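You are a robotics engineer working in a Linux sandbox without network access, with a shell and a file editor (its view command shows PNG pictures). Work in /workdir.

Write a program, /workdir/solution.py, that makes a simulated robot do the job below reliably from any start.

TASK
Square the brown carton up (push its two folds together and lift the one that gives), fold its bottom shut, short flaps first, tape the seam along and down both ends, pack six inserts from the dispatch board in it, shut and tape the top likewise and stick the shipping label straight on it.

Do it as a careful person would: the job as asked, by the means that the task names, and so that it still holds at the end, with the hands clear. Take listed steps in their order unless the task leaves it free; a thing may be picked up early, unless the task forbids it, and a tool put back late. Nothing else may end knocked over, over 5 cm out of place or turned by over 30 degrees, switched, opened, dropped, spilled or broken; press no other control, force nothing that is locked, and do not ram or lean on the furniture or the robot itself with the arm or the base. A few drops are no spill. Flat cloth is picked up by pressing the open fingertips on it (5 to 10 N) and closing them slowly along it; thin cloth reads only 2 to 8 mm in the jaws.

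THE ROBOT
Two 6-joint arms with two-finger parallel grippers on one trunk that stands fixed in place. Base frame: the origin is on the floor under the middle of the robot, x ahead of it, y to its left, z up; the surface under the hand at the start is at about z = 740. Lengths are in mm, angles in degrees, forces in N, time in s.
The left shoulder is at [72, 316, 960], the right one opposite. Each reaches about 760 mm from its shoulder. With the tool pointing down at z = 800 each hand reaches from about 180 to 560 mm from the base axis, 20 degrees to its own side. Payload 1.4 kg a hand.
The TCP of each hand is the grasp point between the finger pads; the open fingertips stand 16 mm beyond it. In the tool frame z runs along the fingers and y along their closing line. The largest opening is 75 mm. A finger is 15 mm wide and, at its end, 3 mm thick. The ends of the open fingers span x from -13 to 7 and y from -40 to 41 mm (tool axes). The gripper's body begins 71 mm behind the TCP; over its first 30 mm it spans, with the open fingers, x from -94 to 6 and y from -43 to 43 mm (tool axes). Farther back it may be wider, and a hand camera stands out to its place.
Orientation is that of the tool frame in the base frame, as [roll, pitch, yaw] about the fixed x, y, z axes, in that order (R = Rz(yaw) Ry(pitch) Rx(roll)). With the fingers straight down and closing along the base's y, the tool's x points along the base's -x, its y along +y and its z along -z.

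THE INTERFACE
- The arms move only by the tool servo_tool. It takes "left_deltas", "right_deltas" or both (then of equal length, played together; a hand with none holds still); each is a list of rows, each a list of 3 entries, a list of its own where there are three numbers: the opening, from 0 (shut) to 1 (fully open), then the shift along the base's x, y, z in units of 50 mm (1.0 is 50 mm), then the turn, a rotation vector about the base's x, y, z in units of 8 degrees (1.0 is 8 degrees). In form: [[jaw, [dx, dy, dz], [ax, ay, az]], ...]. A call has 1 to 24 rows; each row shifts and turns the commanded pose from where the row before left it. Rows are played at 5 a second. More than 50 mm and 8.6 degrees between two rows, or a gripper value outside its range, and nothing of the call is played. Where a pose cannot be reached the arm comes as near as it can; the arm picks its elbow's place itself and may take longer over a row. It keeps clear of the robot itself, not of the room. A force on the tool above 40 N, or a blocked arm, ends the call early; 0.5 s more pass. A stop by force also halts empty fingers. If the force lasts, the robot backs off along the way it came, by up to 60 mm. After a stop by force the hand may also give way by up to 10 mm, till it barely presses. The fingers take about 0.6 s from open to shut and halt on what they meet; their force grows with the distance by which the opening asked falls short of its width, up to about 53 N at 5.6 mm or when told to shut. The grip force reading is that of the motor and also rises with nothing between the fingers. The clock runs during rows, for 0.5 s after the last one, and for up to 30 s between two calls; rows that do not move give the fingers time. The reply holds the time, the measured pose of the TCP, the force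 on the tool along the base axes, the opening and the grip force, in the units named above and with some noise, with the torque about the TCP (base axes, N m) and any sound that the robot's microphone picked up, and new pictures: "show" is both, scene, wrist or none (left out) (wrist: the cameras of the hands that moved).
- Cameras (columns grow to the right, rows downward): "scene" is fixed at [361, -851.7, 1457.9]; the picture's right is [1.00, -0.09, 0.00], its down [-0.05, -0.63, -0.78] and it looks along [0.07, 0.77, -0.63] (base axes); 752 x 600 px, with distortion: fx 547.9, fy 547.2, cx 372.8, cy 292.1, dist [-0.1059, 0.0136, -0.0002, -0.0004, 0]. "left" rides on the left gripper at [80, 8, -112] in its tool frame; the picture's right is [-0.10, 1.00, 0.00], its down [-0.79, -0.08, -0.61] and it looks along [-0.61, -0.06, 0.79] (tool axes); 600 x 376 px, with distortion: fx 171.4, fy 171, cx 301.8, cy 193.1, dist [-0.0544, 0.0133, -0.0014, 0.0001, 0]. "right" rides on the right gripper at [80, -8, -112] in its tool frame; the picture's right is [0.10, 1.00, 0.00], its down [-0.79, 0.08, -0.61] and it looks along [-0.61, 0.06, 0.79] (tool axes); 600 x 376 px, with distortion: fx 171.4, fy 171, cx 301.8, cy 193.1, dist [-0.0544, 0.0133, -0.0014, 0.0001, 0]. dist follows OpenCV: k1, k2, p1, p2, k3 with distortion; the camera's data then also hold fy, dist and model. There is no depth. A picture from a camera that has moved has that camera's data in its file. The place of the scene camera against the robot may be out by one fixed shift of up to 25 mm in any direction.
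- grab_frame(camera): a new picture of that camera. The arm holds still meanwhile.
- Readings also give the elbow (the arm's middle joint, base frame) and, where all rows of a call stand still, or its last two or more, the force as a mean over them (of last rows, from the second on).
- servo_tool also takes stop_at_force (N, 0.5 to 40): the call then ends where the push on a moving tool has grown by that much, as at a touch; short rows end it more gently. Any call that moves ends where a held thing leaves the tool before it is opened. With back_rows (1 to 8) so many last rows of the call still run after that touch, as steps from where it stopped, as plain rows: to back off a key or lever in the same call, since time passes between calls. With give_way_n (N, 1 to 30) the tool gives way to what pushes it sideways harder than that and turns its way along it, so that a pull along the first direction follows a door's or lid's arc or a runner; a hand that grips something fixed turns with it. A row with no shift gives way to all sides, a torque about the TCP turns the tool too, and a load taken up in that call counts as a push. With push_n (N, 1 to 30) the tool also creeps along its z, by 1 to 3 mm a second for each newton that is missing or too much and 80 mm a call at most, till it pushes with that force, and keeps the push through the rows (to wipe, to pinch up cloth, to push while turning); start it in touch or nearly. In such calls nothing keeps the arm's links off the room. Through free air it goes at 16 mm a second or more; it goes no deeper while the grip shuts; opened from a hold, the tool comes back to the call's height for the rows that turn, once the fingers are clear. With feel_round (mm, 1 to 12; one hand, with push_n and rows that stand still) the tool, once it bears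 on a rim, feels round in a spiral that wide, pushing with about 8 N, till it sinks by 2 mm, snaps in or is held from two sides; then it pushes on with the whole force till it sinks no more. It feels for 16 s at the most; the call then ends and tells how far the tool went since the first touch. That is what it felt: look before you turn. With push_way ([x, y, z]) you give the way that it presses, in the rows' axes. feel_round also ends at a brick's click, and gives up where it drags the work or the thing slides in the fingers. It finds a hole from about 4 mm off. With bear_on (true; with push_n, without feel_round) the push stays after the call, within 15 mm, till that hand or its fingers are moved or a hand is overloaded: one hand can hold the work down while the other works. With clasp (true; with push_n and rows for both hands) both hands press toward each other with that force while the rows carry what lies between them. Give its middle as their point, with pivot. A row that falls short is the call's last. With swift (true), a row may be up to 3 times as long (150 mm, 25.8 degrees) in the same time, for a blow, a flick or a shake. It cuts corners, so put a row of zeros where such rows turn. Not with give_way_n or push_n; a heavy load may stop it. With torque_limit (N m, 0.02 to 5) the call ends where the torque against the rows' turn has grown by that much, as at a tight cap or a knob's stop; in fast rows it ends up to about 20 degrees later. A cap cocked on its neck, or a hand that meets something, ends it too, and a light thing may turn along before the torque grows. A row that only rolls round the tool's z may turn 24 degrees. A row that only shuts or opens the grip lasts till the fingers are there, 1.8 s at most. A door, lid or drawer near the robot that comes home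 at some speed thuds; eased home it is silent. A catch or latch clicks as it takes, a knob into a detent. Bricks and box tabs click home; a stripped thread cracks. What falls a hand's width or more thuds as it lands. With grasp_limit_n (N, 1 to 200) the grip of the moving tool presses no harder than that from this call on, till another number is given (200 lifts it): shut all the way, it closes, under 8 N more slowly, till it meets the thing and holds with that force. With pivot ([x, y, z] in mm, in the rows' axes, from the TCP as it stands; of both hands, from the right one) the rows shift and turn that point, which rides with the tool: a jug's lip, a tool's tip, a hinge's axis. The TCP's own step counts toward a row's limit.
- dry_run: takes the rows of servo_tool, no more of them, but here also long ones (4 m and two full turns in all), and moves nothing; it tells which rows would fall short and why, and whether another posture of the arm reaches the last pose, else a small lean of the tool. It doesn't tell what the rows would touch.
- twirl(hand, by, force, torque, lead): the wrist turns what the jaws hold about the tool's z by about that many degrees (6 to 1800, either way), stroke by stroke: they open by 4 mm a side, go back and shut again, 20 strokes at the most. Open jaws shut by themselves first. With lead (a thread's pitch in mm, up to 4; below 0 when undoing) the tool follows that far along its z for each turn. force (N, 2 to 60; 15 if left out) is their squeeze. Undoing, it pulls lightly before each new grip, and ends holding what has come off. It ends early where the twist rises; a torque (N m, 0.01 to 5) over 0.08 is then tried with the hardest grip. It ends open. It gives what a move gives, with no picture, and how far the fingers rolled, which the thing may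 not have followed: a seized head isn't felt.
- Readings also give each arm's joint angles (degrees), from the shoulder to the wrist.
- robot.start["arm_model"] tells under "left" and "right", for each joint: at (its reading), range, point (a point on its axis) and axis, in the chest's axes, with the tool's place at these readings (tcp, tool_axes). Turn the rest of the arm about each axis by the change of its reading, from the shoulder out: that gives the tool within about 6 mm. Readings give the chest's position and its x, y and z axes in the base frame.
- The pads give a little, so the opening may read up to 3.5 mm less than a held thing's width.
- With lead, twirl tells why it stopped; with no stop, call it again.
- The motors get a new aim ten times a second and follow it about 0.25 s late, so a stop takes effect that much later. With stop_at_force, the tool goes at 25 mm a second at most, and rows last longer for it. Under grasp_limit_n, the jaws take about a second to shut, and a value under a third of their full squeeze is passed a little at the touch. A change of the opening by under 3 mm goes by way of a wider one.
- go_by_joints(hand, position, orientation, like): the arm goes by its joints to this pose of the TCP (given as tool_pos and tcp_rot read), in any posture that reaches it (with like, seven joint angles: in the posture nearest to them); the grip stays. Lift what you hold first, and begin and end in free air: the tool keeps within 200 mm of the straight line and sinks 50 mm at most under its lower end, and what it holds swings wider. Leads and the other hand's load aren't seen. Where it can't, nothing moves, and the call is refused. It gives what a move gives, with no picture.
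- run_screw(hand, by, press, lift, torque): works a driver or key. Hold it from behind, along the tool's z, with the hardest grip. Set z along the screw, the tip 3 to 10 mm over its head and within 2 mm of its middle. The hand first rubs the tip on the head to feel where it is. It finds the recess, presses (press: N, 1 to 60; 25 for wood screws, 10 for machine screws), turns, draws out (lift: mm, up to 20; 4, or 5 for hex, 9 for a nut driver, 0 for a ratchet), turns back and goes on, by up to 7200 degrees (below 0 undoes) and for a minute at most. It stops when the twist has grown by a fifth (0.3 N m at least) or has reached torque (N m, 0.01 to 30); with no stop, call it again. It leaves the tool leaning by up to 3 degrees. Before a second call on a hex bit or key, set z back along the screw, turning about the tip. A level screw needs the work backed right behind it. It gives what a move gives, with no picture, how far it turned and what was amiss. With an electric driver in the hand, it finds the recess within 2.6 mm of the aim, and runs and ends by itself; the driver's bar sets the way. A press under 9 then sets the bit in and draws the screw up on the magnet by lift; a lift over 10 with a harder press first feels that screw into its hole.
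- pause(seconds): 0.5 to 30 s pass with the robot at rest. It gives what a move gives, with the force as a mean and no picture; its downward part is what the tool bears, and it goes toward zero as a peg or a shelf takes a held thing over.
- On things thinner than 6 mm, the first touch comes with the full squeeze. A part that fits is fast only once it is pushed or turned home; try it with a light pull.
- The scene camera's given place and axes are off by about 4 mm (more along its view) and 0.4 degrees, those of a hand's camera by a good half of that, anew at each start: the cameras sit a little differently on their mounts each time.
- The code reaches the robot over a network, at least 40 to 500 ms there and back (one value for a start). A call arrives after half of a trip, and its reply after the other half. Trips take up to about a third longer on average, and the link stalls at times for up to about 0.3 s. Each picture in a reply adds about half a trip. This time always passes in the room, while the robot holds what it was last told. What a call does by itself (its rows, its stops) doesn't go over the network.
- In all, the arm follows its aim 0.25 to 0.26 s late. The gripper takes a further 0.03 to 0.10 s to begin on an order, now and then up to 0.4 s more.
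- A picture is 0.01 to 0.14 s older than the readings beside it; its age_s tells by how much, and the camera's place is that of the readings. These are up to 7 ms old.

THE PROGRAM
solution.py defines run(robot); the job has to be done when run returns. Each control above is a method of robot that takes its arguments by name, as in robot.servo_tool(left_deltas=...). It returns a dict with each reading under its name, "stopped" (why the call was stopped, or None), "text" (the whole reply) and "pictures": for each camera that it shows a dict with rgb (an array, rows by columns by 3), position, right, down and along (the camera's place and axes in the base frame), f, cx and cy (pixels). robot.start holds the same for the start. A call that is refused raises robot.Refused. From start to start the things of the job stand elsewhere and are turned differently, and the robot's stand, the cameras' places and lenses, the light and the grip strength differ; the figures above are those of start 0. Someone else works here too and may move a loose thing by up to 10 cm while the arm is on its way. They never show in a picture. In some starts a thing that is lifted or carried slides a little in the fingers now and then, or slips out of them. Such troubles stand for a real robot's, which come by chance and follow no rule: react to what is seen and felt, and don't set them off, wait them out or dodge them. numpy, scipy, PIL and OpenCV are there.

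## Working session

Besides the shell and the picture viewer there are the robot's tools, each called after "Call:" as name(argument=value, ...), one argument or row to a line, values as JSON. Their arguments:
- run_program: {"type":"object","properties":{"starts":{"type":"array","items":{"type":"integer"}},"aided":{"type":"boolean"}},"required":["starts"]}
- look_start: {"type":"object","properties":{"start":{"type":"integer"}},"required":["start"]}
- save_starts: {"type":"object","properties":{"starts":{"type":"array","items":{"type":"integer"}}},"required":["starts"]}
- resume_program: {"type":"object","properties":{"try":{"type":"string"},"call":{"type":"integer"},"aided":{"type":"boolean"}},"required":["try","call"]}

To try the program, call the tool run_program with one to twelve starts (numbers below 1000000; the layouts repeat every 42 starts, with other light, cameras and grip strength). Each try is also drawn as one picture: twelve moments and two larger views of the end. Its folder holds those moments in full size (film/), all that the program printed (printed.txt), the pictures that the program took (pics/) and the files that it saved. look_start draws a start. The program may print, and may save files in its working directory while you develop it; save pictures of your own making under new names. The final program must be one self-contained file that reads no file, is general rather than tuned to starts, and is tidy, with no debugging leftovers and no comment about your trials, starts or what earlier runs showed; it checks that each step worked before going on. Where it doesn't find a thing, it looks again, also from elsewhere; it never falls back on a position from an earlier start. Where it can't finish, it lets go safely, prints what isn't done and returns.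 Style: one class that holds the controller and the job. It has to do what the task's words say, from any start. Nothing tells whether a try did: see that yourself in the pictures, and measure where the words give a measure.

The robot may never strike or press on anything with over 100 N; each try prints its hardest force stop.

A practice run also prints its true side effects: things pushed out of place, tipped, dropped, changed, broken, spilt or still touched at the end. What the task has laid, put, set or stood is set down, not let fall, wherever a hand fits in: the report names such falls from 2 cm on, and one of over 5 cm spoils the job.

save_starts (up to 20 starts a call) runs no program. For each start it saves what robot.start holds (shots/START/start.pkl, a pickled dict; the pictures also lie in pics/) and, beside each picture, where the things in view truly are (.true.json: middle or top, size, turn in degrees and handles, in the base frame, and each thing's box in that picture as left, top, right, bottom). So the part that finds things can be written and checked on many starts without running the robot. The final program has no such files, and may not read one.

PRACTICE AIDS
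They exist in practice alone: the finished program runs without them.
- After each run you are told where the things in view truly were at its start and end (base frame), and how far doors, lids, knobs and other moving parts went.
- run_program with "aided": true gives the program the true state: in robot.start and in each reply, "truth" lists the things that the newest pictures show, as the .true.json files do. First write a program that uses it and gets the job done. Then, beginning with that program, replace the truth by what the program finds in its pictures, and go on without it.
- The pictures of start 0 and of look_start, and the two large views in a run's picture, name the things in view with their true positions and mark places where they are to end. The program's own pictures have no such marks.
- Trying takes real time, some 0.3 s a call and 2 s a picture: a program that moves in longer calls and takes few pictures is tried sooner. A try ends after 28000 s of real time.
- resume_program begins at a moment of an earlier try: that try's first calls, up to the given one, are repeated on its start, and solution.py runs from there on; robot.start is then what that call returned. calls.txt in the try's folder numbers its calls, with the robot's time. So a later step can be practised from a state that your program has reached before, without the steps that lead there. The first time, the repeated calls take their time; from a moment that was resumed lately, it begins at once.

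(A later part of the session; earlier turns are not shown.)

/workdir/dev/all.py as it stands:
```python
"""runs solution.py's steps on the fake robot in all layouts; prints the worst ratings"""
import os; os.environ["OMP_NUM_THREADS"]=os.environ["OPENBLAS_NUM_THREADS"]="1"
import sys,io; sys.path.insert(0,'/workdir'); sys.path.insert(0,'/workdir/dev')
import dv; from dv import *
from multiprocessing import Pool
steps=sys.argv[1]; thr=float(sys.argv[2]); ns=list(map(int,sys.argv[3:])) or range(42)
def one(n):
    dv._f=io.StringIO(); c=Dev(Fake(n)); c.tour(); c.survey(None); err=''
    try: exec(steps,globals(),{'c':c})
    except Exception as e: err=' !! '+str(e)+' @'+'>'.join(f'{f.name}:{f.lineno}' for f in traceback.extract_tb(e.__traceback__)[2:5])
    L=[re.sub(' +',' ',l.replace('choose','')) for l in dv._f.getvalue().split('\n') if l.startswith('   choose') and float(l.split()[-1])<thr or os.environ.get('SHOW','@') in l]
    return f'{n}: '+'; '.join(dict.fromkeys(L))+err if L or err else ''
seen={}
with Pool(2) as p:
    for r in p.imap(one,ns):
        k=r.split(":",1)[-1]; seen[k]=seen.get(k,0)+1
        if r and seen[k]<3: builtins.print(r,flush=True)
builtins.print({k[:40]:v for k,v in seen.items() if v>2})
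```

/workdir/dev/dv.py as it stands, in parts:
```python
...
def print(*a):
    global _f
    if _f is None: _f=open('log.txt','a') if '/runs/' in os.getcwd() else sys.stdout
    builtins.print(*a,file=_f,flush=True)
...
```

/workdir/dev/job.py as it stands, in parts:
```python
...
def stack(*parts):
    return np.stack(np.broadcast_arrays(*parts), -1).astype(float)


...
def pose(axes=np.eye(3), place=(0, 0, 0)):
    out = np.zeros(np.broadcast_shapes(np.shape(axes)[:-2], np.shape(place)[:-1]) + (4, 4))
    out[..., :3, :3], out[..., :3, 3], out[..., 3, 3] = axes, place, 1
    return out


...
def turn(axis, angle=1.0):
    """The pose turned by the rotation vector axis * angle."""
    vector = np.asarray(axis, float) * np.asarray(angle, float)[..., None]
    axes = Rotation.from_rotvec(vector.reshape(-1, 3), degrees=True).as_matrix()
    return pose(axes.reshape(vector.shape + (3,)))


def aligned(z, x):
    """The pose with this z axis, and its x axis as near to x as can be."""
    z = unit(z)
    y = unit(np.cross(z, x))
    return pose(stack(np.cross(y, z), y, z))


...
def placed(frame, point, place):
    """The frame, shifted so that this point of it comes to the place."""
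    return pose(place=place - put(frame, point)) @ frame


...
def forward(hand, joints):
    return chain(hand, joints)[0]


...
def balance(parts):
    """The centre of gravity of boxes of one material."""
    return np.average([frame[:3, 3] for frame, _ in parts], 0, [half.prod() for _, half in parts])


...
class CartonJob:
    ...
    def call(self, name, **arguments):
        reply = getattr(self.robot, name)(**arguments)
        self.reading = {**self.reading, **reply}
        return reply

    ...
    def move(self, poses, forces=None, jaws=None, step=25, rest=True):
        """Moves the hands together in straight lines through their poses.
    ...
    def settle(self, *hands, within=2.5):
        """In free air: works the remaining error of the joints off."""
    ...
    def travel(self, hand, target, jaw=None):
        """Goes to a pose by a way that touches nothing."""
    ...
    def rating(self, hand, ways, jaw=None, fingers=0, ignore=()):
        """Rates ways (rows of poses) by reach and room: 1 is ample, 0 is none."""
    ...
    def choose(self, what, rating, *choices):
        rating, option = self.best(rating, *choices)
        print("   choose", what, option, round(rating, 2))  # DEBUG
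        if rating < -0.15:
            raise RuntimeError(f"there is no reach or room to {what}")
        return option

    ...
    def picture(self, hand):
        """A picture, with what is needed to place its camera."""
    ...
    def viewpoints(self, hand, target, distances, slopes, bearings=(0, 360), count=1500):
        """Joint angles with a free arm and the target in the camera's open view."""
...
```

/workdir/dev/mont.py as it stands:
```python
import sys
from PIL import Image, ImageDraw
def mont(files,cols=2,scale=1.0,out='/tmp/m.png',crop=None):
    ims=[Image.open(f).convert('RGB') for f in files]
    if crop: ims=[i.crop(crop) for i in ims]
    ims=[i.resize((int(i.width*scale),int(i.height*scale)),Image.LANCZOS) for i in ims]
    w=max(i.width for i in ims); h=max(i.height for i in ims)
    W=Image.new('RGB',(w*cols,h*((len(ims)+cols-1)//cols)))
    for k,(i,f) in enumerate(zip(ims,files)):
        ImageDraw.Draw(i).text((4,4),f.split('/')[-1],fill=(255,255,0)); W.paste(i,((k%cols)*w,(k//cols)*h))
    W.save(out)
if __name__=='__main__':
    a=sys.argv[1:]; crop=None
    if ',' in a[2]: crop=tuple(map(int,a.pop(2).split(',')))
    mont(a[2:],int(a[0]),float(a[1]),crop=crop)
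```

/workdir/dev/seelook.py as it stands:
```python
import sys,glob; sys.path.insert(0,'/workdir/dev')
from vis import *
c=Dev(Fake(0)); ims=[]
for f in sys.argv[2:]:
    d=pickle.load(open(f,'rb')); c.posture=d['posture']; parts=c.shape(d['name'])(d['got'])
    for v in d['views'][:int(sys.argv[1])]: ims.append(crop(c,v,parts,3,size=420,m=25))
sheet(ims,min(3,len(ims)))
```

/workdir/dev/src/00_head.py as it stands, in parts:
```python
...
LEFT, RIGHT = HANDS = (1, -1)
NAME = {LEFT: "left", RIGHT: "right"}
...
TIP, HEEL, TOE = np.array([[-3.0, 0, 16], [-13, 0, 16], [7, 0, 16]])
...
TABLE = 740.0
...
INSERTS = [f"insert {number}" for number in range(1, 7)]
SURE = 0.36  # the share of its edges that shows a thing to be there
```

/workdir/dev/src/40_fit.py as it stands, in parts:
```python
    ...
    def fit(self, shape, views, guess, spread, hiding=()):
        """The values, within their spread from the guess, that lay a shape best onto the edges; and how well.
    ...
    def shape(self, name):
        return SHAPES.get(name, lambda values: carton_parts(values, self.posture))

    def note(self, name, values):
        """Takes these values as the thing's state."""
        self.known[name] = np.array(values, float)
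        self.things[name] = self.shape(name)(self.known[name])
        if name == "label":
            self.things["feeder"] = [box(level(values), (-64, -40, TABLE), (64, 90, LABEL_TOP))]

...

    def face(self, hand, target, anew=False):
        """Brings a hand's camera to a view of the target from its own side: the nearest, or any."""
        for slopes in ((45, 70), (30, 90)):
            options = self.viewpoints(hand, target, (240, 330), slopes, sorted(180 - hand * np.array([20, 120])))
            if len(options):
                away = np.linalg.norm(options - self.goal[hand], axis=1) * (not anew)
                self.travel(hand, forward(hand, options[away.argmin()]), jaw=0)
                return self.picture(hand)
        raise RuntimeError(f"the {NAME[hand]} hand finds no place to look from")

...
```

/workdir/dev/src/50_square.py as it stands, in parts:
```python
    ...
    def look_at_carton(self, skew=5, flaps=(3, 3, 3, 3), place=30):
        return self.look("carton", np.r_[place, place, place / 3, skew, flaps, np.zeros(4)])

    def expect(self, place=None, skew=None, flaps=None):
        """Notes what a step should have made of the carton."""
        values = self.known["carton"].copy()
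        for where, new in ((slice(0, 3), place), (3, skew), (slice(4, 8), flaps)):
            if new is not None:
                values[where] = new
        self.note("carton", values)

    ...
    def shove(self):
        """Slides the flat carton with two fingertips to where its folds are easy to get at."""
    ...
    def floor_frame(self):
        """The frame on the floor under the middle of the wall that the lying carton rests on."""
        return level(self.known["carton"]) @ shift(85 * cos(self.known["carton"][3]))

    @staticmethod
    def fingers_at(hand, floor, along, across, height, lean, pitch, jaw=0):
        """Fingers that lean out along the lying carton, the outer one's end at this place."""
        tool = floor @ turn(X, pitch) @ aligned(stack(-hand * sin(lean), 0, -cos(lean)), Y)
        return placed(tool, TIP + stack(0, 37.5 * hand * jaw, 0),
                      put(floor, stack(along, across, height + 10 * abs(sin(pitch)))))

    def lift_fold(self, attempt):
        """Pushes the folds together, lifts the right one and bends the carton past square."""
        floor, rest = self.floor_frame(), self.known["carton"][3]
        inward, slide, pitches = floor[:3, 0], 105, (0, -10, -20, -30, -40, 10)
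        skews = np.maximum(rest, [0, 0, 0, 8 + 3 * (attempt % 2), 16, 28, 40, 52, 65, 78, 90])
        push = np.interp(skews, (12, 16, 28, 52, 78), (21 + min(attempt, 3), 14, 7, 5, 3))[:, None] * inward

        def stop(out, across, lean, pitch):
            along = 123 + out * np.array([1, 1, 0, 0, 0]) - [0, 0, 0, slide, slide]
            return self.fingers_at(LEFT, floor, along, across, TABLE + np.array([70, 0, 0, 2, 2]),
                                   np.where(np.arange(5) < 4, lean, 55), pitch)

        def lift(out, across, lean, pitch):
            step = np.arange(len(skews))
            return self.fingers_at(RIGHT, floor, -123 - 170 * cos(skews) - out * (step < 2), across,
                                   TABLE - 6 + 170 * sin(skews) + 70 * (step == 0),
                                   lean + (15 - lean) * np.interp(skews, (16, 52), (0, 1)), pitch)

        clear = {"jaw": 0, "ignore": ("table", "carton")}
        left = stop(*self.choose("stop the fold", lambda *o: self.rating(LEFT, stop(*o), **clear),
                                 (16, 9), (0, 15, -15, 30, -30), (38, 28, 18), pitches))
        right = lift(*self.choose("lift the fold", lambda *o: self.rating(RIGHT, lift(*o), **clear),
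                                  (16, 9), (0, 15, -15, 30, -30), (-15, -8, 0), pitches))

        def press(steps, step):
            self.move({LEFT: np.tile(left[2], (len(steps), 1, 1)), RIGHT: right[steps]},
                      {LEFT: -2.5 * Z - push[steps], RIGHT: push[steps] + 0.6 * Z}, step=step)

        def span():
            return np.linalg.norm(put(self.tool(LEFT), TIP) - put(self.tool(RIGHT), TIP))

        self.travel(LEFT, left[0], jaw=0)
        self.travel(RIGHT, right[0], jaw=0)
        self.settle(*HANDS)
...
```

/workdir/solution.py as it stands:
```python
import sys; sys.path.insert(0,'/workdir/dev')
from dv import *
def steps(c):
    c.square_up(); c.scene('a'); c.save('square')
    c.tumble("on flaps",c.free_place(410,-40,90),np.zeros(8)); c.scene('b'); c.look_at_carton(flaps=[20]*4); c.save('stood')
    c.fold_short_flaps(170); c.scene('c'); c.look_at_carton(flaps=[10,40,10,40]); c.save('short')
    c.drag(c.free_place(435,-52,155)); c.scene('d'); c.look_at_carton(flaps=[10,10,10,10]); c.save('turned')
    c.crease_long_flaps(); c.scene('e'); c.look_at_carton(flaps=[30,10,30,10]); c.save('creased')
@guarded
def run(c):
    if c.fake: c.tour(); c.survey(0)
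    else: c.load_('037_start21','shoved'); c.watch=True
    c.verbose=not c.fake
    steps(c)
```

View /tmp/m.png

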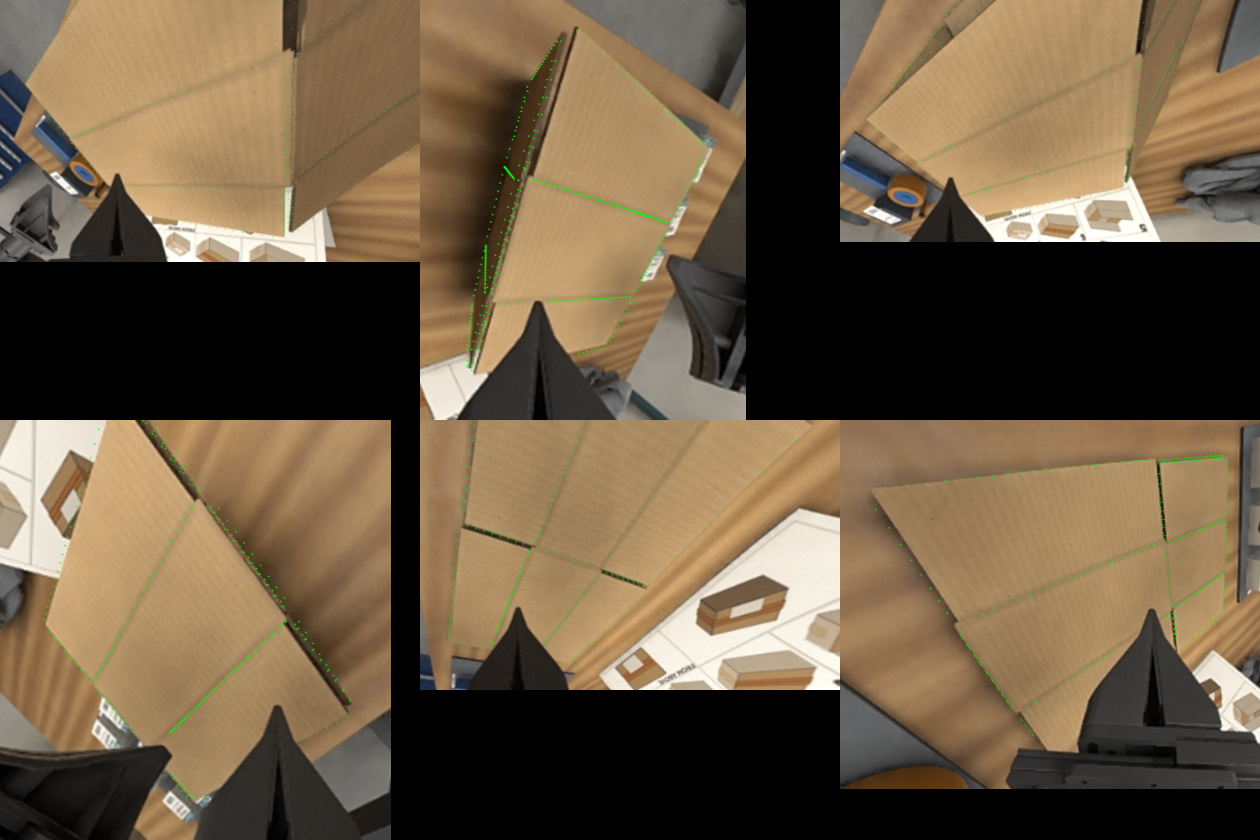

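```bash
cd /workdir; python3 - <<'E'
p='dev/src/50_square.py'; s=open(p).read()
a=s.index('    @staticmethod\n    def fingers_at')
s=s[:a]+'''    @staticmethod
    def fingers_at(hand, floor, along, across, height, lean, pitch, jaw=0):
        """Fingers that lean out along the lying carton, the outer one's end at this place."""
        tool = floor @ turn(X, pitch) @ aligned(stack(-hand * sin(lean), 0, -cos(lean)), Y)
        return placed(tool, TIP + stack(0, 37.5 * hand * jaw, 0),
                      put(floor, stack(along, across, height + 10 * abs(sin(pitch)))))

    def lift_fold(self, attempt):
        """Pushes the folds together, lifts the right one until the walls are past square, and lets it back."""
        floor, rest = self.floor_frame(), self.known["carton"][3]
        inward, slide, pitches = floor[:3, 0], 105 * (rest < 20), (0, -10, -20, -30, -40, 10)
        skews = np.maximum(rest, [0, 0, 0, 8 + 3 * (attempt % 2), 16, 28, 40, 52, 65, 78, 90, 103, 116])
        push = np.interp(skews, (12, 16, 28, 52, 78), (21 + min(attempt, 3), 14, 7, 5, 3.5))[:, None] * inward
        rise = np.interp(skews, (52, 90), (0.6, -3))[:, None] * Z

        def stop(out, across, lean, pitch):
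            along = 123 + out * np.array([1, 1, 0, 0, 0, 0]) - slide * np.array([0, 0, 0, 1, 1, 1]) + [0, 0, 0, 0, 0, 40]
            return self.fingers_at(LEFT, floor, along, across, TABLE + np.array([70, 0, 0, 2, 2, 40]),
                                   np.where(np.arange(6) < 4, lean, 55), pitch)

        def lift(out, across, lean, pitch):
            step = np.arange(len(skews))
            return self.fingers_at(RIGHT, floor, -123 - 170 * cos(skews) - out * (step < 2), across,
                                   TABLE - np.interp(skews, (28, 90), (6, 14)) + 170 * sin(skews) + 70 * (step == 0),
                                   lean + (15 - lean) * np.interp(skews, (16, 52), (0, 1)), pitch)

        clear = {"jaw": 0, "ignore": ("table", "carton")}
        left = stop(*self.choose("stop the fold", lambda *o: self.rating(LEFT, stop(*o), **clear),
                                 (16, 9), (0, 15, -15, 30, -30), (38, 28, 18), pitches))
        right = lift(*self.choose("lift the fold", lambda *o: self.rating(RIGHT, lift(*o), **clear),
                                  (16, 9), (0, 15, -15, 30, -30), (-15, -8, 0), pitches))

        def press(held, steps):
            self.move({LEFT: np.tile(left[held], (len(steps), 1, 1)), RIGHT: right[steps]},
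                      {LEFT: -2.5 * Z - push[steps], RIGHT: (push + rise)[steps]}, step=8)

        def span():
            return np.linalg.norm(put(self.tool(LEFT), TIP) - put(self.tool(RIGHT), TIP))

        self.travel(LEFT, left[0], jaw=0)
        self.travel(RIGHT, right[0], jaw=0)
        self.settle(*HANDS)
        self.move({LEFT: left[1], RIGHT: right[1]}, step=12)
        self.move({LEFT: left[1:3], RIGHT: right[1:3]}, {h: [-2 * Z, -2 * Z - 3 * h * inward] for h in HANDS}, step=4)
        flat = span()
        self.move({LEFT: left[2], RIGHT: right[3]}, {LEFT: -2 * Z - 4 * inward, RIGHT: rise[3] + 4 * inward}, step=8)
        press(2, [3])
        press(2, [4, 5, 6])
        print("   span", round(flat), round(span()))  # DEBUG
        if rest < 12 and not 11 < flat - span() < 48:
            self.move({LEFT: left[[2, 2, 1, 0]], RIGHT: right[[4, 2, 1, 0]]},
                      {h: np.outer((3, 2, 0, 0), -h * inward) for h in HANDS}, step=12)
            return
        press(2, [7, 8, 9, 10])
        right = pose(place=-slide * inward) @ right
        self.move({LEFT: left[3], RIGHT: right[10]}, {LEFT: -Z - 4 * inward, RIGHT: 2.5 * inward - Z}, step=10)
        press(4, [10, 11, 12])
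        self.move({RIGHT: [*right[10:6:-1], pose(place=30 * (Z - inward)) @ right[7]],
                   LEFT: left[[4, 4, 4, 4, 5]]}, {h: np.outer((2, 1, 0, 0, 0), -h * inward) for h in HANDS}, step=14)
        self.expect(np.r_[put(floor, (85 * cos(125) - slide, 0, 0))[:2], self.known["carton"][2]], 55)

    def overbend(self):
        """Takes the upper right edge between the open fingers and leans the carton far over to the left.

        The left hand stops the lower edge until the pressure from above keeps it from sliding.
        """
        floor, rest = self.floor_frame(), self.known["carton"][3]
        inward, pitches = floor[:3, 0], (0, -10, -20, -30, -40, 10)
        skews = np.r_[rest, rest, np.linspace(rest, 110, 5), 124, 138, 124, 110, 96, 96]
        out, up = np.array([[28, 28] + 10 * [0] + [25], [55, 5] + 9 * [0] + [5, 55]])
        push = (np.outer([0, 0, 1.5, 3, 3, 3, 1.5, 1, 1, 0.5, 0, 0, 0], inward)
                - np.outer([0, 0, 0, 1, 2, 4, 8, 8, 9, 6, 3, 0, 0], Z))

        def stop(lean, across, pitch):
            return self.fingers_at(LEFT, floor, 123 + np.array([25, 20, 0, 30, 75]), across,
                                   TABLE + np.array([50, 1, 1, 25, 90]), lean - np.array([0, 0, 0, 0, 15]), pitch)

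        def astride(across, pitch):
            along = -123 - out - 170 * cos(skews) + 25 * np.tan(np.radians(np.maximum(skews, 60) - 90)) * -1
            return self.fingers_at(RIGHT, floor, along, across, TABLE - 21 + up + 170 * sin(skews), 30, pitch, 0.66)

        left = stop(*self.choose("stop the edge", lambda *o: self.rating(LEFT, stop(*o), 0, ignore=("table", "carton")),
                                 (55, 48, 40), (0, 15, -15, 30, -30), pitches))
        right = astride(*self.choose("bend the carton", lambda *o: self.rating(RIGHT, astride(*o), 0.66, ignore=("carton",)),
                                     (0, 15, -15, 30), pitches))
        self.travel(LEFT, left[0], jaw=0)
        self.travel(RIGHT, right[0], jaw=0.66)
        self.settle(*HANDS)
        self.move({LEFT: left[1:3], RIGHT: right[1:3]}, {LEFT: -2 * Z, RIGHT: push[1:3]}, step=10)
        self.move({LEFT: left[[2] * 4], RIGHT: right[3:7]}, {LEFT: -2 * Z - 3 * inward, RIGHT: push[3:7]}, step=8)
        self.move({LEFT: left[2:]}, step=20)
        self.move({RIGHT: right[7:9]}, {RIGHT: push[7:9]}, step=8)
        self.call("pause", seconds=4)
        self.move({RIGHT: right[9:]}, {RIGHT: push[9:]}, step=14)
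        self.expect(np.r_[floor[:2, 3], self.known["carton"][2]], 88)

    def square_up(self):
        self.look_at_carton(skew=0, flaps=np.zeros(4))
        for _ in range(2):
            if self.shove():
                self.look_at_carton(skew=0, flaps=np.zeros(4))
        for attempt in range(8):
            skew = self.known["carton"][3]
            if skew > 84:
                return
            if skew < 40:
                self.lift_fold(attempt)
            else:
                self.overbend()
            self.look_at_carton(skew=35, place=45)
        raise RuntimeError("the carton does not stay square")
'''
s=s.replace("+ 25 * np.tan(np.radians(np.maximum(skews, 60) - 90)) * -1","- 25 * np.tan(np.radians(np.maximum(skews, 60) - 90))")
open(p,'w').write(s)
p='dev/src/40_fit.py'; s=open(p).read()
a=s.index('    def face(')
s=s[:a]+'''    def face(self, hand, target, distance, anew=False):
        """Brings a hand's camera to a view of the target from its own side: the nearest, or any."""
        for slopes, bearings, spread in (((38, 62), (25, 85), 30), ((30, 90), (10, 120), 70)):
            options = self.viewpoints(hand, target, distance + np.array([-spread, spread]), slopes,
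                                      sorted(180 - hand * np.array(bearings)), 2500)
            if len(options):
                away = np.linalg.norm(options - self.goal[hand], axis=1) * (not anew)
                self.travel(hand, forward(hand, options[away.argmin()]), jaw=0)
                return self.picture(hand)
        raise RuntimeError(f"the {NAME[hand]} hand finds no place to look from")

    def look(self, name, spread, hands=HANDS, views=()):
        """Finds a thing near where it is expected, else all round there and from other places."""
        guess, spread, views = self.known[name], np.array(spread, float), list(views)
        target = balance(self.things[name])
        hiding = [part for other, parts in self.things.items() if other not in (name, "table") for part in parts]
        for attempt in range(3):
            if attempt or not views:
                views += [self.face(hand, target, 350 if name == "carton" else 260, attempt) for hand in hands]
            values, found = self.fit(self.shape(name), views, guess, spread, hiding)
            print("   look", name, values, round(found, 2))  # DEBUG
            if found < SURE:
                wide = np.r_[120, 120, 35, np.minimum(spread[3:], 1)]
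                rough = self.fit(self.shape(name), views, guess, wide, hiding)[0]
                values, found = max((values, found), self.fit(self.shape(name), views, rough, spread, hiding),
                                    key=lambda fit: fit[1])
                print("   look wide", name, values, round(found, 2))  # DEBUG
            if found > SURE * (0.9 - 0.1 * attempt):
                self.note(name, values)
                return values
        raise RuntimeError(f"the {name} is not to be seen")
'''
open(p,'w').write(s)
p='dev/src/00_head.py'; s=open(p).read(); s=s.replace('SURE = 0.36','SURE = 0.4'); open(p,'w').write(s)
E
bash dev/build; python3 dev/all.py "import solution; solution.steps(c)" 0.45 | sed 's/lift the fold [^;]*;//'
```

```text
0:  lift the fold [ 9. 0. -15. -10.] 0.34
2:  lift the fold [ 9. 0. -15. 0.] 0.01
3:  lift the fold [ 9. 0. -15. -10.] 0.41
4:  lift the fold [ 9. 0. -15. -20.] 0.26
13:  stop the fold [ 9. 0. 18. -10.] 0.25;  lift the fold [ 9. 0. -15. -10.] 0.35
14:  lift the fold [ 9. 0. -15. 0.] 0.16
17:  lift the fold [ 9. 0. -15. 0.] -0.01
23:  !! the right hand cannot reach its work @steps:4>square_up:1065>lift_fold:1016
31:  lift the fold [ 9. 0. -15. -10.] 0.2
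34:  lift the fold [ 9. 0. -15. -20.] 0.17
35:  lift the fold [ 9. 0. -15. -10.] 0.19
37:  lift the fold [ 9. 0. -15. -10.] 0.19
41:  lift the fold [ 9. 0. -15. -20.] -0.04
{'': 29}
```

Call:
resume_program(
  try="037_start21",
  call=77,
  aided=true,
)

```text
start 21: the program ran to its end; ended at 447 s after 119 calls; force stops 0; side effects: pk carton right bottom is still touched; picture: runs/040_start21/film.png
truly, at the start (base frame, mm): insert middle [332.0, 259.0, 765.0], turned 91.0 degrees; brown carton inside top [428.0, 14.0, 828.0], turned -116.0 degrees; insert middle [532.0, 349.0, 765.0], turned 90.0 degrees; insert middle [433.0, 263.0, 765.0], turned 92.0 degrees; insert middle [535.0, 267.0, 765.0], turned 93.0 degrees; insert middle [328.0, 341.0, 765.0], turned 93.0 degrees; insert middle [430.0, 345.0, 765.0], turned 94.0 degrees; shipping label middle [495.0, -529.0, 823.0], turned -91.0 degrees; brown carton back bottom flap middle [308.0, -117.0, 752.0], turned to 0.0 degrees (shut 90.0, open 0.0); brown carton front bottom flap middle [383.0, 36.0, 742.0], turned to 0.0 degrees (shut 90.0, open 0.0); brown carton right bottom flap middle [296.0, -150.0, 745.0], turned to -0.0 degrees (shut 90.0, open 0.0); brown carton left bottom flap middle [402.0, 65.0, 749.0], turned to 0.0 degrees (shut 90.0, open 0.0); brown carton back wall middle [393.0, -158.0, 752.0], turned to 178.0 degrees (shut 90.0, open 0.0); dispatch board middle [436.0, 304.0, 744.0], turned 92.0 degrees; brown carton right wall middle [377.0, -190.0, 745.0], turned to 2.0 degrees (shut 90.0, open 0.0); brown carton left wall middle [483.0, 26.0, 749.0], turned to 2.0 degrees (shut 90.0, open 0.0)
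truly, at the end (base frame, mm): brown carton middle [247.0, -109.0, 876.0], turned -72.0 degrees; insert middle [332.0, 259.0, 765.0], turned 91.0 degrees; insert middle [535.0, 267.0, 765.0], turned 93.0 degrees; insert middle [328.0, 341.0, 765.0], turned 93.0 degrees; shipping label middle [495.0, -529.0, 823.0], turned -91.0 degrees; brown carton right bottom flap middle [359.0, -166.0, 900.0], turned to 122.8 degrees (shut 90.0, open 0.0); brown carton left bottom flap middle [305.0, -9.0, 914.0], turned to 102.2 degrees (shut 90.0, open 0.0); brown carton right wall middle [369.0, -200.0, 876.0], turned to 87.7 degrees (shut 90.0, open 0.0); brown carton left wall middle [293.0, 31.0, 876.0], turned to 87.7 degrees (shut 90.0, open 0.0); brown carton back wall middle [414.0, -61.0, 876.0], turned to 92.3 degrees (shut 90.0, open 0.0); brown carton back bottom flap middle [415.0, -60.0, 970.0], turned to -1.3 degrees (shut 90.0, open 0.0); brown carton front bottom flap middle [246.0, -109.0, 970.0], turned to -1.4 degrees (shut 90.0, open 0.0); brown carton right top flap middle [369.0, -200.0, 786.0], turned to 1.2 degrees (shut 90.0, open 0.0); brown carton left top flap middle [293.0, 31.0, 786.0], turned to 0.9 degrees (shut 90.0, open 0.0); brown carton front top flap middle [251.0, -107.0, 783.0], turned to 5.2 degrees (shut 90.0, open 0.0); brown carton back top flap middle [414.0, -61.0, 783.0], turned to 0.4 degrees (shut 90.0, open 0.0)
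truly, parts that move: brown carton back bottom flap turns from 90 (shut) to 0 (open) degrees: 0 at the start, -1.9 to 0 on the way, -1.3 at the end; brown carton front bottom flap turns from 90 (shut) to 0 (open) degrees: 0 at the start, -6.4 to 0.1 on the way, -1.4 at the end; brown carton right bottom flap turns from 90 (shut) to 0 (open) degrees: -0 at the start, -0 to 169 on the way, 122.8 at the end; brown carton left bottom flap turns from 90 (shut) to 0 (open) degrees: 0 at the start, 0 to 172 on the way, 102.2 at the end; brown carton back wall turns from 90 (shut) to 0 (open) degrees: 178 at the start, 45 to 178 on the way, 92.3 at the end; brown carton right wall turns from 90 (shut) to 0 (open) degrees: 2 at the start, 2 to 135 on the way, 87.7 at the end; brown carton left wall turns from 90 (shut) to 0 (open) degrees: 2 at the start, 2 to 135 on the way, 87.7 at the end; brown carton right top flap turns from 90 (shut) to 0 (open) degrees: 0.1 at the start, 0 to 2.2 on the way, 1.2 at the end
```

```bash
cd /workdir; cat > dev/lg <<'E'
cd /workdir/runs; n=$(ls -d */ | tail -1 | cut -c1-3); for d in ${2:-$n}_start${3:-*}; do echo "# $d"; tail -3 $d/printed.txt | cut -c1-200; sed 's/  */ /g; s/\[ /[/g; s/ \]/]/g; s/\. / /g; s/\.\]/]/g; s/ F\[[^]]*\]//g' $d/log.txt | grep -Ev '^ *(File|self\.|~|\^|super|raise|return)' | awk -v J=${J:-1} '{ if (J && $1=="true") printf " =%s", substr($0,6); else printf "\n%s", $0 }' | grep -E "${G:-.}" | cut -c1-${1:-200}; done
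E
G='^[^[]|overbend|tumble|fold_|drag|crease|died|!' bash dev/lg 230; cd runs/040_start21; ls *.png | tr '\n' ' '
```

```text
# 040_start21
 look carton [421.8 -41.7 88.1 2.2 0 0 0 0 0 0 0 0] 0.45 = [421.4 -42 747 88.5] bW=178 lW=2 rW=2 tilt False
 choose stop the fold [16 0 18 0] 1.04
 choose lift the fold [16 0 -15 0] 1.03
 span 415 389
 look carton [416.4 -105.2 86.5 58.6 2.4 -1.7 1.2 0.6 0 0 0 0] 0.4 = [415.7 -105.7 816 87.3] bW=122 lW=58 rW=58 tilt 0
 choose stop the edge [55 0 0] 1.04
 choose bend the carton [0 0] 1.02
[113] overbend:1047 t=278 | l p[428.1 68 738.7] e[-1.5 -6.1 2.3] o0 | r p[409.5 -231.3 876] e[-1.1 -5 0.4] o50 = [416 -99.2 816 87.1] bW=122 lW=58 rW=58 tilt 0
[115] overbend:1048 t=284 | l p[428.4 67.6 738] e[-1.8 -5.8 3] o0 | r p[417 -103.3 890.9] e[-1 -10.1 0.2] o50 = [419.9 -23.5 825.5 87.1] bW=70 lW=110 rW=110 tilt 1
[117] overbend:1049 t=288 | l p[431.2 135.7 826.9] e[-0 1 3.1] o0 = [419.4 -23.5 823.5 87.3] bW=71 lW=109 rW=109 tilt 0
[119] overbend:1050 t=292 | r p[417 -69.2 855.8] e[1.9 5.3 -10.7] o50 = [421 -8 810.5 86.9] bW=45 lW=135 rW=135 tilt 2
[122] overbend:1052 t=301 | r p[415 -172.1 948] e[-2.7 -0.1 7.4] o50 = [414.1 -85.2 829 86.4] bW=88 lW=92 rW=92 tilt 0
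 look carton [415.1 -86.5 86 91.7 1.3 1.3 -0.5 2.1 0 0 0 0] 0.44 = [414.1 -85.2 829 86.4] bW=88 lW=92 rW=92 tilt 0 = [414.1 -85.2 829 86.4] bW=88 lW=92 rW=92 tilt 0
== checkpoint square call 128 t 307.7 real 191
 choose turn the carton over [55 42 60 0] 1.03
 choose turn the carton over [55 30 60 -90] 1.02
[135] tumble:1107 t=329 | l p[398 40.3 824.4] e[0.2 2.5 -3] o0 | r p[371.2 -204.2 826.7] e[3.6 -1.7 0.2] o0 = [414.1 -84.7 829 86.4] bW=90 lW=90 rW=90 tilt 0
[138] tumble:1107 t=338 | l p[406.3 84.3 906.3] e[2 3.5 -13.3] o0 | r p[412.6 -159.9 913.9] e[-2.6 -2.1 -12.9] o0 = [400.4 -39.1 886 91.3] bW=94 lW=86 rW=86 tilt 101
[140] tumble:1107 t=341 | l p[410.4 116.7 907.3] e[-2.1 6 -6.4] o0 | r p[412.5 -195.7 910.2] e[-2.5 -1.3 -1.2] o0 = [390.9 -39.3 876 91.6] bW=94 lW=86 rW=86 tilt 90 = [390.9 -39.3 876 91.6] bW=94 lW=86 rW=86 tilt 90
 look carton [392.9 -40.6 91.1 86.5 1.1 -0.4 1.3 -16.9 0 0 0 0] 0.45 = [390.9 -39.3 876 91.6] bW=94 lW=86 rW=86 tilt 90
== checkpoint stood call 146 t 348.4 real 256
 choose fold a short flap [88] 1.05
 choose fold a short flap [88] 1.02
[152] fold_short_flaps:1133 t=364 | l p[393.9 91.7 982.6] e[-3 -1.4 -0.3] o0 | r p[395.4 -191.6 978.8] e[-0.8 1.6 0.2] o0 = [390.9 -39.3 876 91.6] bW=94 lW=86 rW=86 tilt 90
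 [178] ! ['left hand out of reach, approached as far as the arm can: row 2 (row 2: the arm would meet the other arm; short by 6.0 mm and 1.0 degrees)']
[178] fold_short_flaps:1136 t=392 | l p[396.9 42.1 877] e[-6.6 48.7 155] o0 | r p[399.5 -121.2 878.4] e[-4.4 -50.7 153.6] o0 = [393 -45.3 876 89.2] bW=93 lB=155 lW=87 rB=145 rW=87 tilt 90 = [393 -45.3 876 89.2] bW=93 lB=155 lW=87 
 [183] ! ['right hand out of reach, approached as far as the arm can: row 1 (row 1: the arm would meet the other arm; short by 4.0 mm and 2.0 degrees)']
 look carton [394 -49.7 90.4 85.7 9.9 122.2 11.3 45.1 0 0 0 0] 0.3
 look wide carton [394 -49.7 90.4 85.7 9.9 122.2 11.3 45.1 0 0 0 0] 0.3
 look carton [380.4 -49.5 87.5 90 0.5 91.6 -2.3 121.4 0 0 0 0] 0.19
 look wide carton [380.4 -49.5 87.5 90 0.5 91.6 -2.3 121.4 0 0 0 0] 0.19
 [194] ! ['right hand out of reach, approached as far as the arm can: row 9 (row 9: the arm would meet the other arm; short by 4.0 mm and 4.0 degrees)']
 look carton [362.9 -47.8 81.1 91.5 -2.9 97.8 -8.6 120.5 0 0 0 0] 0.15
 look wide carton [402.6 -62.1 108.2 84.9 -8.3 125.1 2.1 118.9 0 0 0 0] 0.15 = [317.9 -78.4 876 109.8] bW=92 fT=5 lB=102 lW=88 rB=123 rW=88 tilt 90
fold_short_flaps(170); c.scene('c'); c.look_at_carton(flaps=[10,40,10,40]); c.save('short')
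 try: return super().look(name,spread,*a,**k)
RuntimeError: the carton is not to be seen
[195] died t=439 | l p[329.6 31.9 925.9] e[-10.2 43.3 141.1] o0 | r p[343 -127.3 881.2] e[-35.8 -6 169.7] o0 = [317.9 -78.4 876 109.8] bW=92 fT=5 lB=102 lW=88 rB=123 rW=88 tilt 90
== checkpoint died call 196 t 438.6 real 500
a_scene.png b_scene.png c_scene.png died_scene.png film.png w0085_scene.png w0087_scene.png w0089_scene.png w0091_scene.png w0093_scene.png w0095_scene.png w0097_scene.png w0100_scene.png w0102_scene.png w0113_scene.png w0115_scene.png w0117_scene.png w0119_scene.png w0122_scene.png w0135_scene.png w0138_scene.png w0140_scene.png w0152_scene.png w0154_scene.png w0156_scene.png w0158_scene.png w0160_scene.png w0162_scene.png w0164_scene.png w0166_scene.png w0168_scene.png w0170_scene.png w0172_scene.png w0174_scene.png w0176_scene.png w0178_scene.png 
```

```bash
cd /workdir; G='^.1[5-7]' bash dev/lg 230 | cut -d' ' -f1,4- | sed 's/bW=..//; s/[lr]W=..//g; s/o0//g; s/tilt 90//'; cd runs/040_start21; python3 ../../dev/mont.py 3 1.1 200,60,570,390 w0168_scene.png w0176_scene.png w0178_scene.png; cut -c1-150 ../019_start0/log.txt | head -20
```

```text
#
[152] | l p[393.9 91.7 982.6] e[-3 -1.4 -0.3]  | r p[395.4 -191.6 978.8] e[-0.8 1.6 0.2]  = [390.9 -39.3 876 91.6]    
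[154] | l p[393.1 88.9 981.8] e[-2.1 1.5 0.5]  | r p[394.6 -183.9 981.4] e[-0 -6.2 -2.5]  = [390.9 -39.3 876 91.6]    
[156] | l p[389.5 69.2 982.5] e[0.7 2.3 -1.9]  | r p[394.9 -166.8 985.5] e[0.6 -2.2 -3.1]  = [391.1 -48.3 876 92.1]  lB=4  rB=3  
[158] | l p[390.7 57.6 980.1] e[-1.4 -3.6 -6.7]  | r p[396.4 -153.9 983.5] e[-0.1 5.5 -4]  = [392.6 -48.8 876 91.8]  lB=15  rB=15  
[160] | l p[390.8 42.2 968.1] e[-2.1 -2.8 -7.1]  | r p[397.1 -135.4 975.3] e[0 5.3 -5.3]  = [392.6 -48.3 876 91.8]  lB=33  rB=32  
[162] | l p[391.4 27.7 955.2] e[-3.1 -0.6 -8.9]  | r p[398.7 -116.3 959.3] e[-1 0.7 -4.7]  = [393.6 -48.3 876 91.8] bB=-2  fB=-2 lB=52  rB=53  
[164] | l p[393.8 18.2 939.2] e[-5.9 -0.8 -8.2]  | r p[399.2 -107.2 941.7] e[-1.3 4.7 -3.1]  = [395.1 -48.7 876 91.6] bB=-2  fB=-2 lB=77  rB=76  
[166] | l p[383.7 21 901.8] e[4.3 -8 12.6]  | r p[395.6 -105.1 913.6] e[2.2 9.9 7.3]  = [392.6 -48.8 876 91.3]  lB=123  rB=103  
[168] | l p[383.8 23.9 889.4] e[4.4 -10 8.2]  | r p[397 -100.3 899.4] e[0.4 6.1 3]  = [392.6 -48.8 876 91.3]  lB=135  rB=114  
[170] | l p[386.8 33.7 875.3] e[2 -9.2 5.4]  | r p[394.9 -110.7 883.5] e[2 7.6 0.2]  = [392.6 -48.8 876 91.3]  lB=152  rB=130  
[172] | l p[389.2 47.4 866.5] e[0.3 -7.6 1.2]  | r p[395 -126 870] e[1.2 6.8 -1.3]  = [392.6 -48.8 876 91.3]  lB=166  rB=148  
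[174] | l p[388.6 53.4 863.5] e[1.7 4.7 -3.2]  | r p[392.6 -143.9 862.2] e[2.8 4.7 -1.8]  = [392.1 -48.8 876 91.1]  lB=172  rB=167  
[176] | l p[388.6 53.7 862.1] e[1.7 4.4 -1.7]  | r p[393.5 -145.5 859.6] e[1.9 6.3 0.8]  = [391.6 -47.8 876.5 90.9]  lB=172  rB=169  
[178] | l p[396.9 42.1 877] e[-6.6 48.7 155]  | r p[399.5 -121.2 878.4] e[-4.4 -50.7 153.6]  = [393 -45.3 876 89.2]  lB=155  rB=145   = [393 -45.3 876 89.2] bW=93 lB=155  
[106] at flaps t=185.0 | l p[378.5 152.3 991.4] e[ 1.  -0.3  2.1] a1.2 F[1.5 1.2 2.2] o0.0 | r p[ 382.6 -196.4  991.8] e[2.1 0.2 2.5] a1.3 F[ 1.9 -1.4
 0 | l err[-5.6 -5.   1.1] F[ 1.4 -0.5  0.2] read[-1.7  1.9  2.8] | r err[-2.3 -0.5  0.8] F[1.6 0.1 0. ] read[-2.4  2.2  4.1]
 20 | l err[4.4 0.4 3. ] F[ 2.4 -0.8  0.6] read[-5.5  0.8 -4.1] | r err[ 1.9 -0.5  0.3] F[ 2.1 -0.1  0.1] read[-4.4  0.3  0.8]
 40 | l err[5.5 2.5 3. ] F[ 3.7 -0.7  1. ] read[-5.3 -1.7 -3.8] | r err[ 5.7 -0.6 -0.4] F[ 3.5 -0.4  0.3] read[-4.7 -1.7 -1.7]
 60 | l err[6.4 2.6 2.5] F[ 5.4 -0.4  1.4] read[-4.7 -1.  -2. ] | r err[10.2  0.1 -1.4] F[ 5.9 -0.2  0.6] read[-5.2 -0.1 -1. ]
 80 | l err[3.4 8.9 0.1] F[6.7 0.9 1.6] read[-5.5 -0.9 -0.9] | r err[ 6.5  6.1 -3. ] F[7.6 0.9 0.6] read[-6.1 -1.6  0.1]
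 100 | l err[-10.3  11.5   0.5] F[5.7 1.9 1.4] read[-2.1 -1.8 -2.7] | r err[-3.8 10.2 -0.7] F[7.6 2.2 0.5] read[-4.2 -0.7 -0.1]
 120 | l err[-7.3 -0.1 -6. ] F[4.5 1.3 0.6] read[-0.4 -2.3 -3.5] | r err[-16.    1.7   7.9] F[5.5 1.6 0.6] read[-1.1 -1.7 -2.9]
 140 | l err[-5.1  1.3 -3.9] F[3.9 1.3 0.1] read[ 1.1 -3.4 -3.2] | r err[-12.8   1.3   5.7] F[4.2 1.3 0.8] read[ 0.8 -0.  -3.5]
 155 | l err[ 0.1  2.  -1.3] F[3.9 1.6 0. ] read[ 0.5 -1.  -3.4] | r err[-6.3  1.7 -0.9] F[3.5 1.4 0.5] read[ 0.6 -1.2 -3.1]
 168 | l err[ 7.9  5.6 -3.1] F[4.7 2.9 0.1] read[-3.4 -1.5  0.2] | r err[ 2.5  3.5 -2.9] F[3.8 2.2 0.4] read[-2.4 -1.9 -1.8]
 170 | l err[3.  3.3 0.4] F[5.  3.6 0.3] read[-2.9 -1.4 -0.8] | r err[ 3.8  3.5 -2.9] F[4.2 2.9 0.4] read[-2.5 -1.7 -0.9]
    backB=-2 backT=1 backW=92 frontB=-2 frontT=-0 leftB=153 leftT=0 leftW=88 rightB=159 rightT=-0 rightW=88 ([293.0, -22.0, 876.0], -88.0, 90) [379.0,
    backB=-2 backT=1 backW=92 frontB=-2 frontT=-0 leftB=95 leftT=0 leftW=88 rightB=96 rightT=-0 rightW=88 ([293.0, -22.0, 876.0], -88.0, 90) [380.0, -
== checkpoint short call 120 t 200.8 real 37
[126] pinched t=209.5 | l p[294.6   7.  997.3] e[ 2.3 -2.8  4.3] a1.8 F[ 2.3 -0.5  2.6] o2.7 | r p[ 356.3 -375.4 1003.4] e[0.3 3.1 0.4] a1.6 F[ 2.3 -0
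    backB=-1 backW=92 frontB=-2 frontT=-0 leftB=85 leftT=0 leftW=88 rightB=92 rightT=-0 rightW=88 ([292.0, -22.0, 876.0], -88.0, 90) [378.0, -19.0, 92
[128] dragged t=214.2 | l p[ 378.1 -105.9  999.4] e[3.1 1.7 3.4] a2.4 F[-2.   6.  -2.7] o2.7 | r p[ 356.1 -375.5 1003.2] e[0.1 3.  0.2] a1.6 F[ 2.4 -0
    backB=-1 backT=1 backW=92 frontB=2 frontT=0 leftB=85 leftT=0 rightB=91 rightT=-0 rightW=88 ([385.0, -130.0, 879.0], -23.0, 90) [418.0, -49.0, 923.
    backB=-1 backT=1 backW=92 frontB=2 frontT=0 leftB=85 leftT=0 rightB=91 rightT=-0 rightW=88 ([386.0, -130.0, 876.0], -23.0, 90) [420.0, -50.0, 921.
```

View /tmp/m.png

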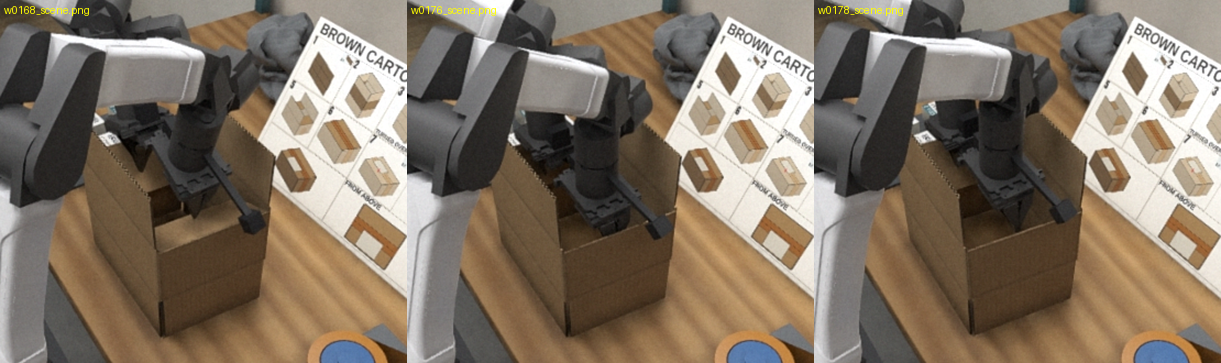

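```bash
cd /workdir; ls runs/040_start21/*.pk; python3 dev/seelook.py 2 runs/040_start21/look01{07,27,46}.pk
```

```text
runs/040_start21/look0081.pk
runs/040_start21/look0107.pk
runs/040_start21/look0127.pk
runs/040_start21/look0146.pk
runs/040_start21/look0195.pk
```

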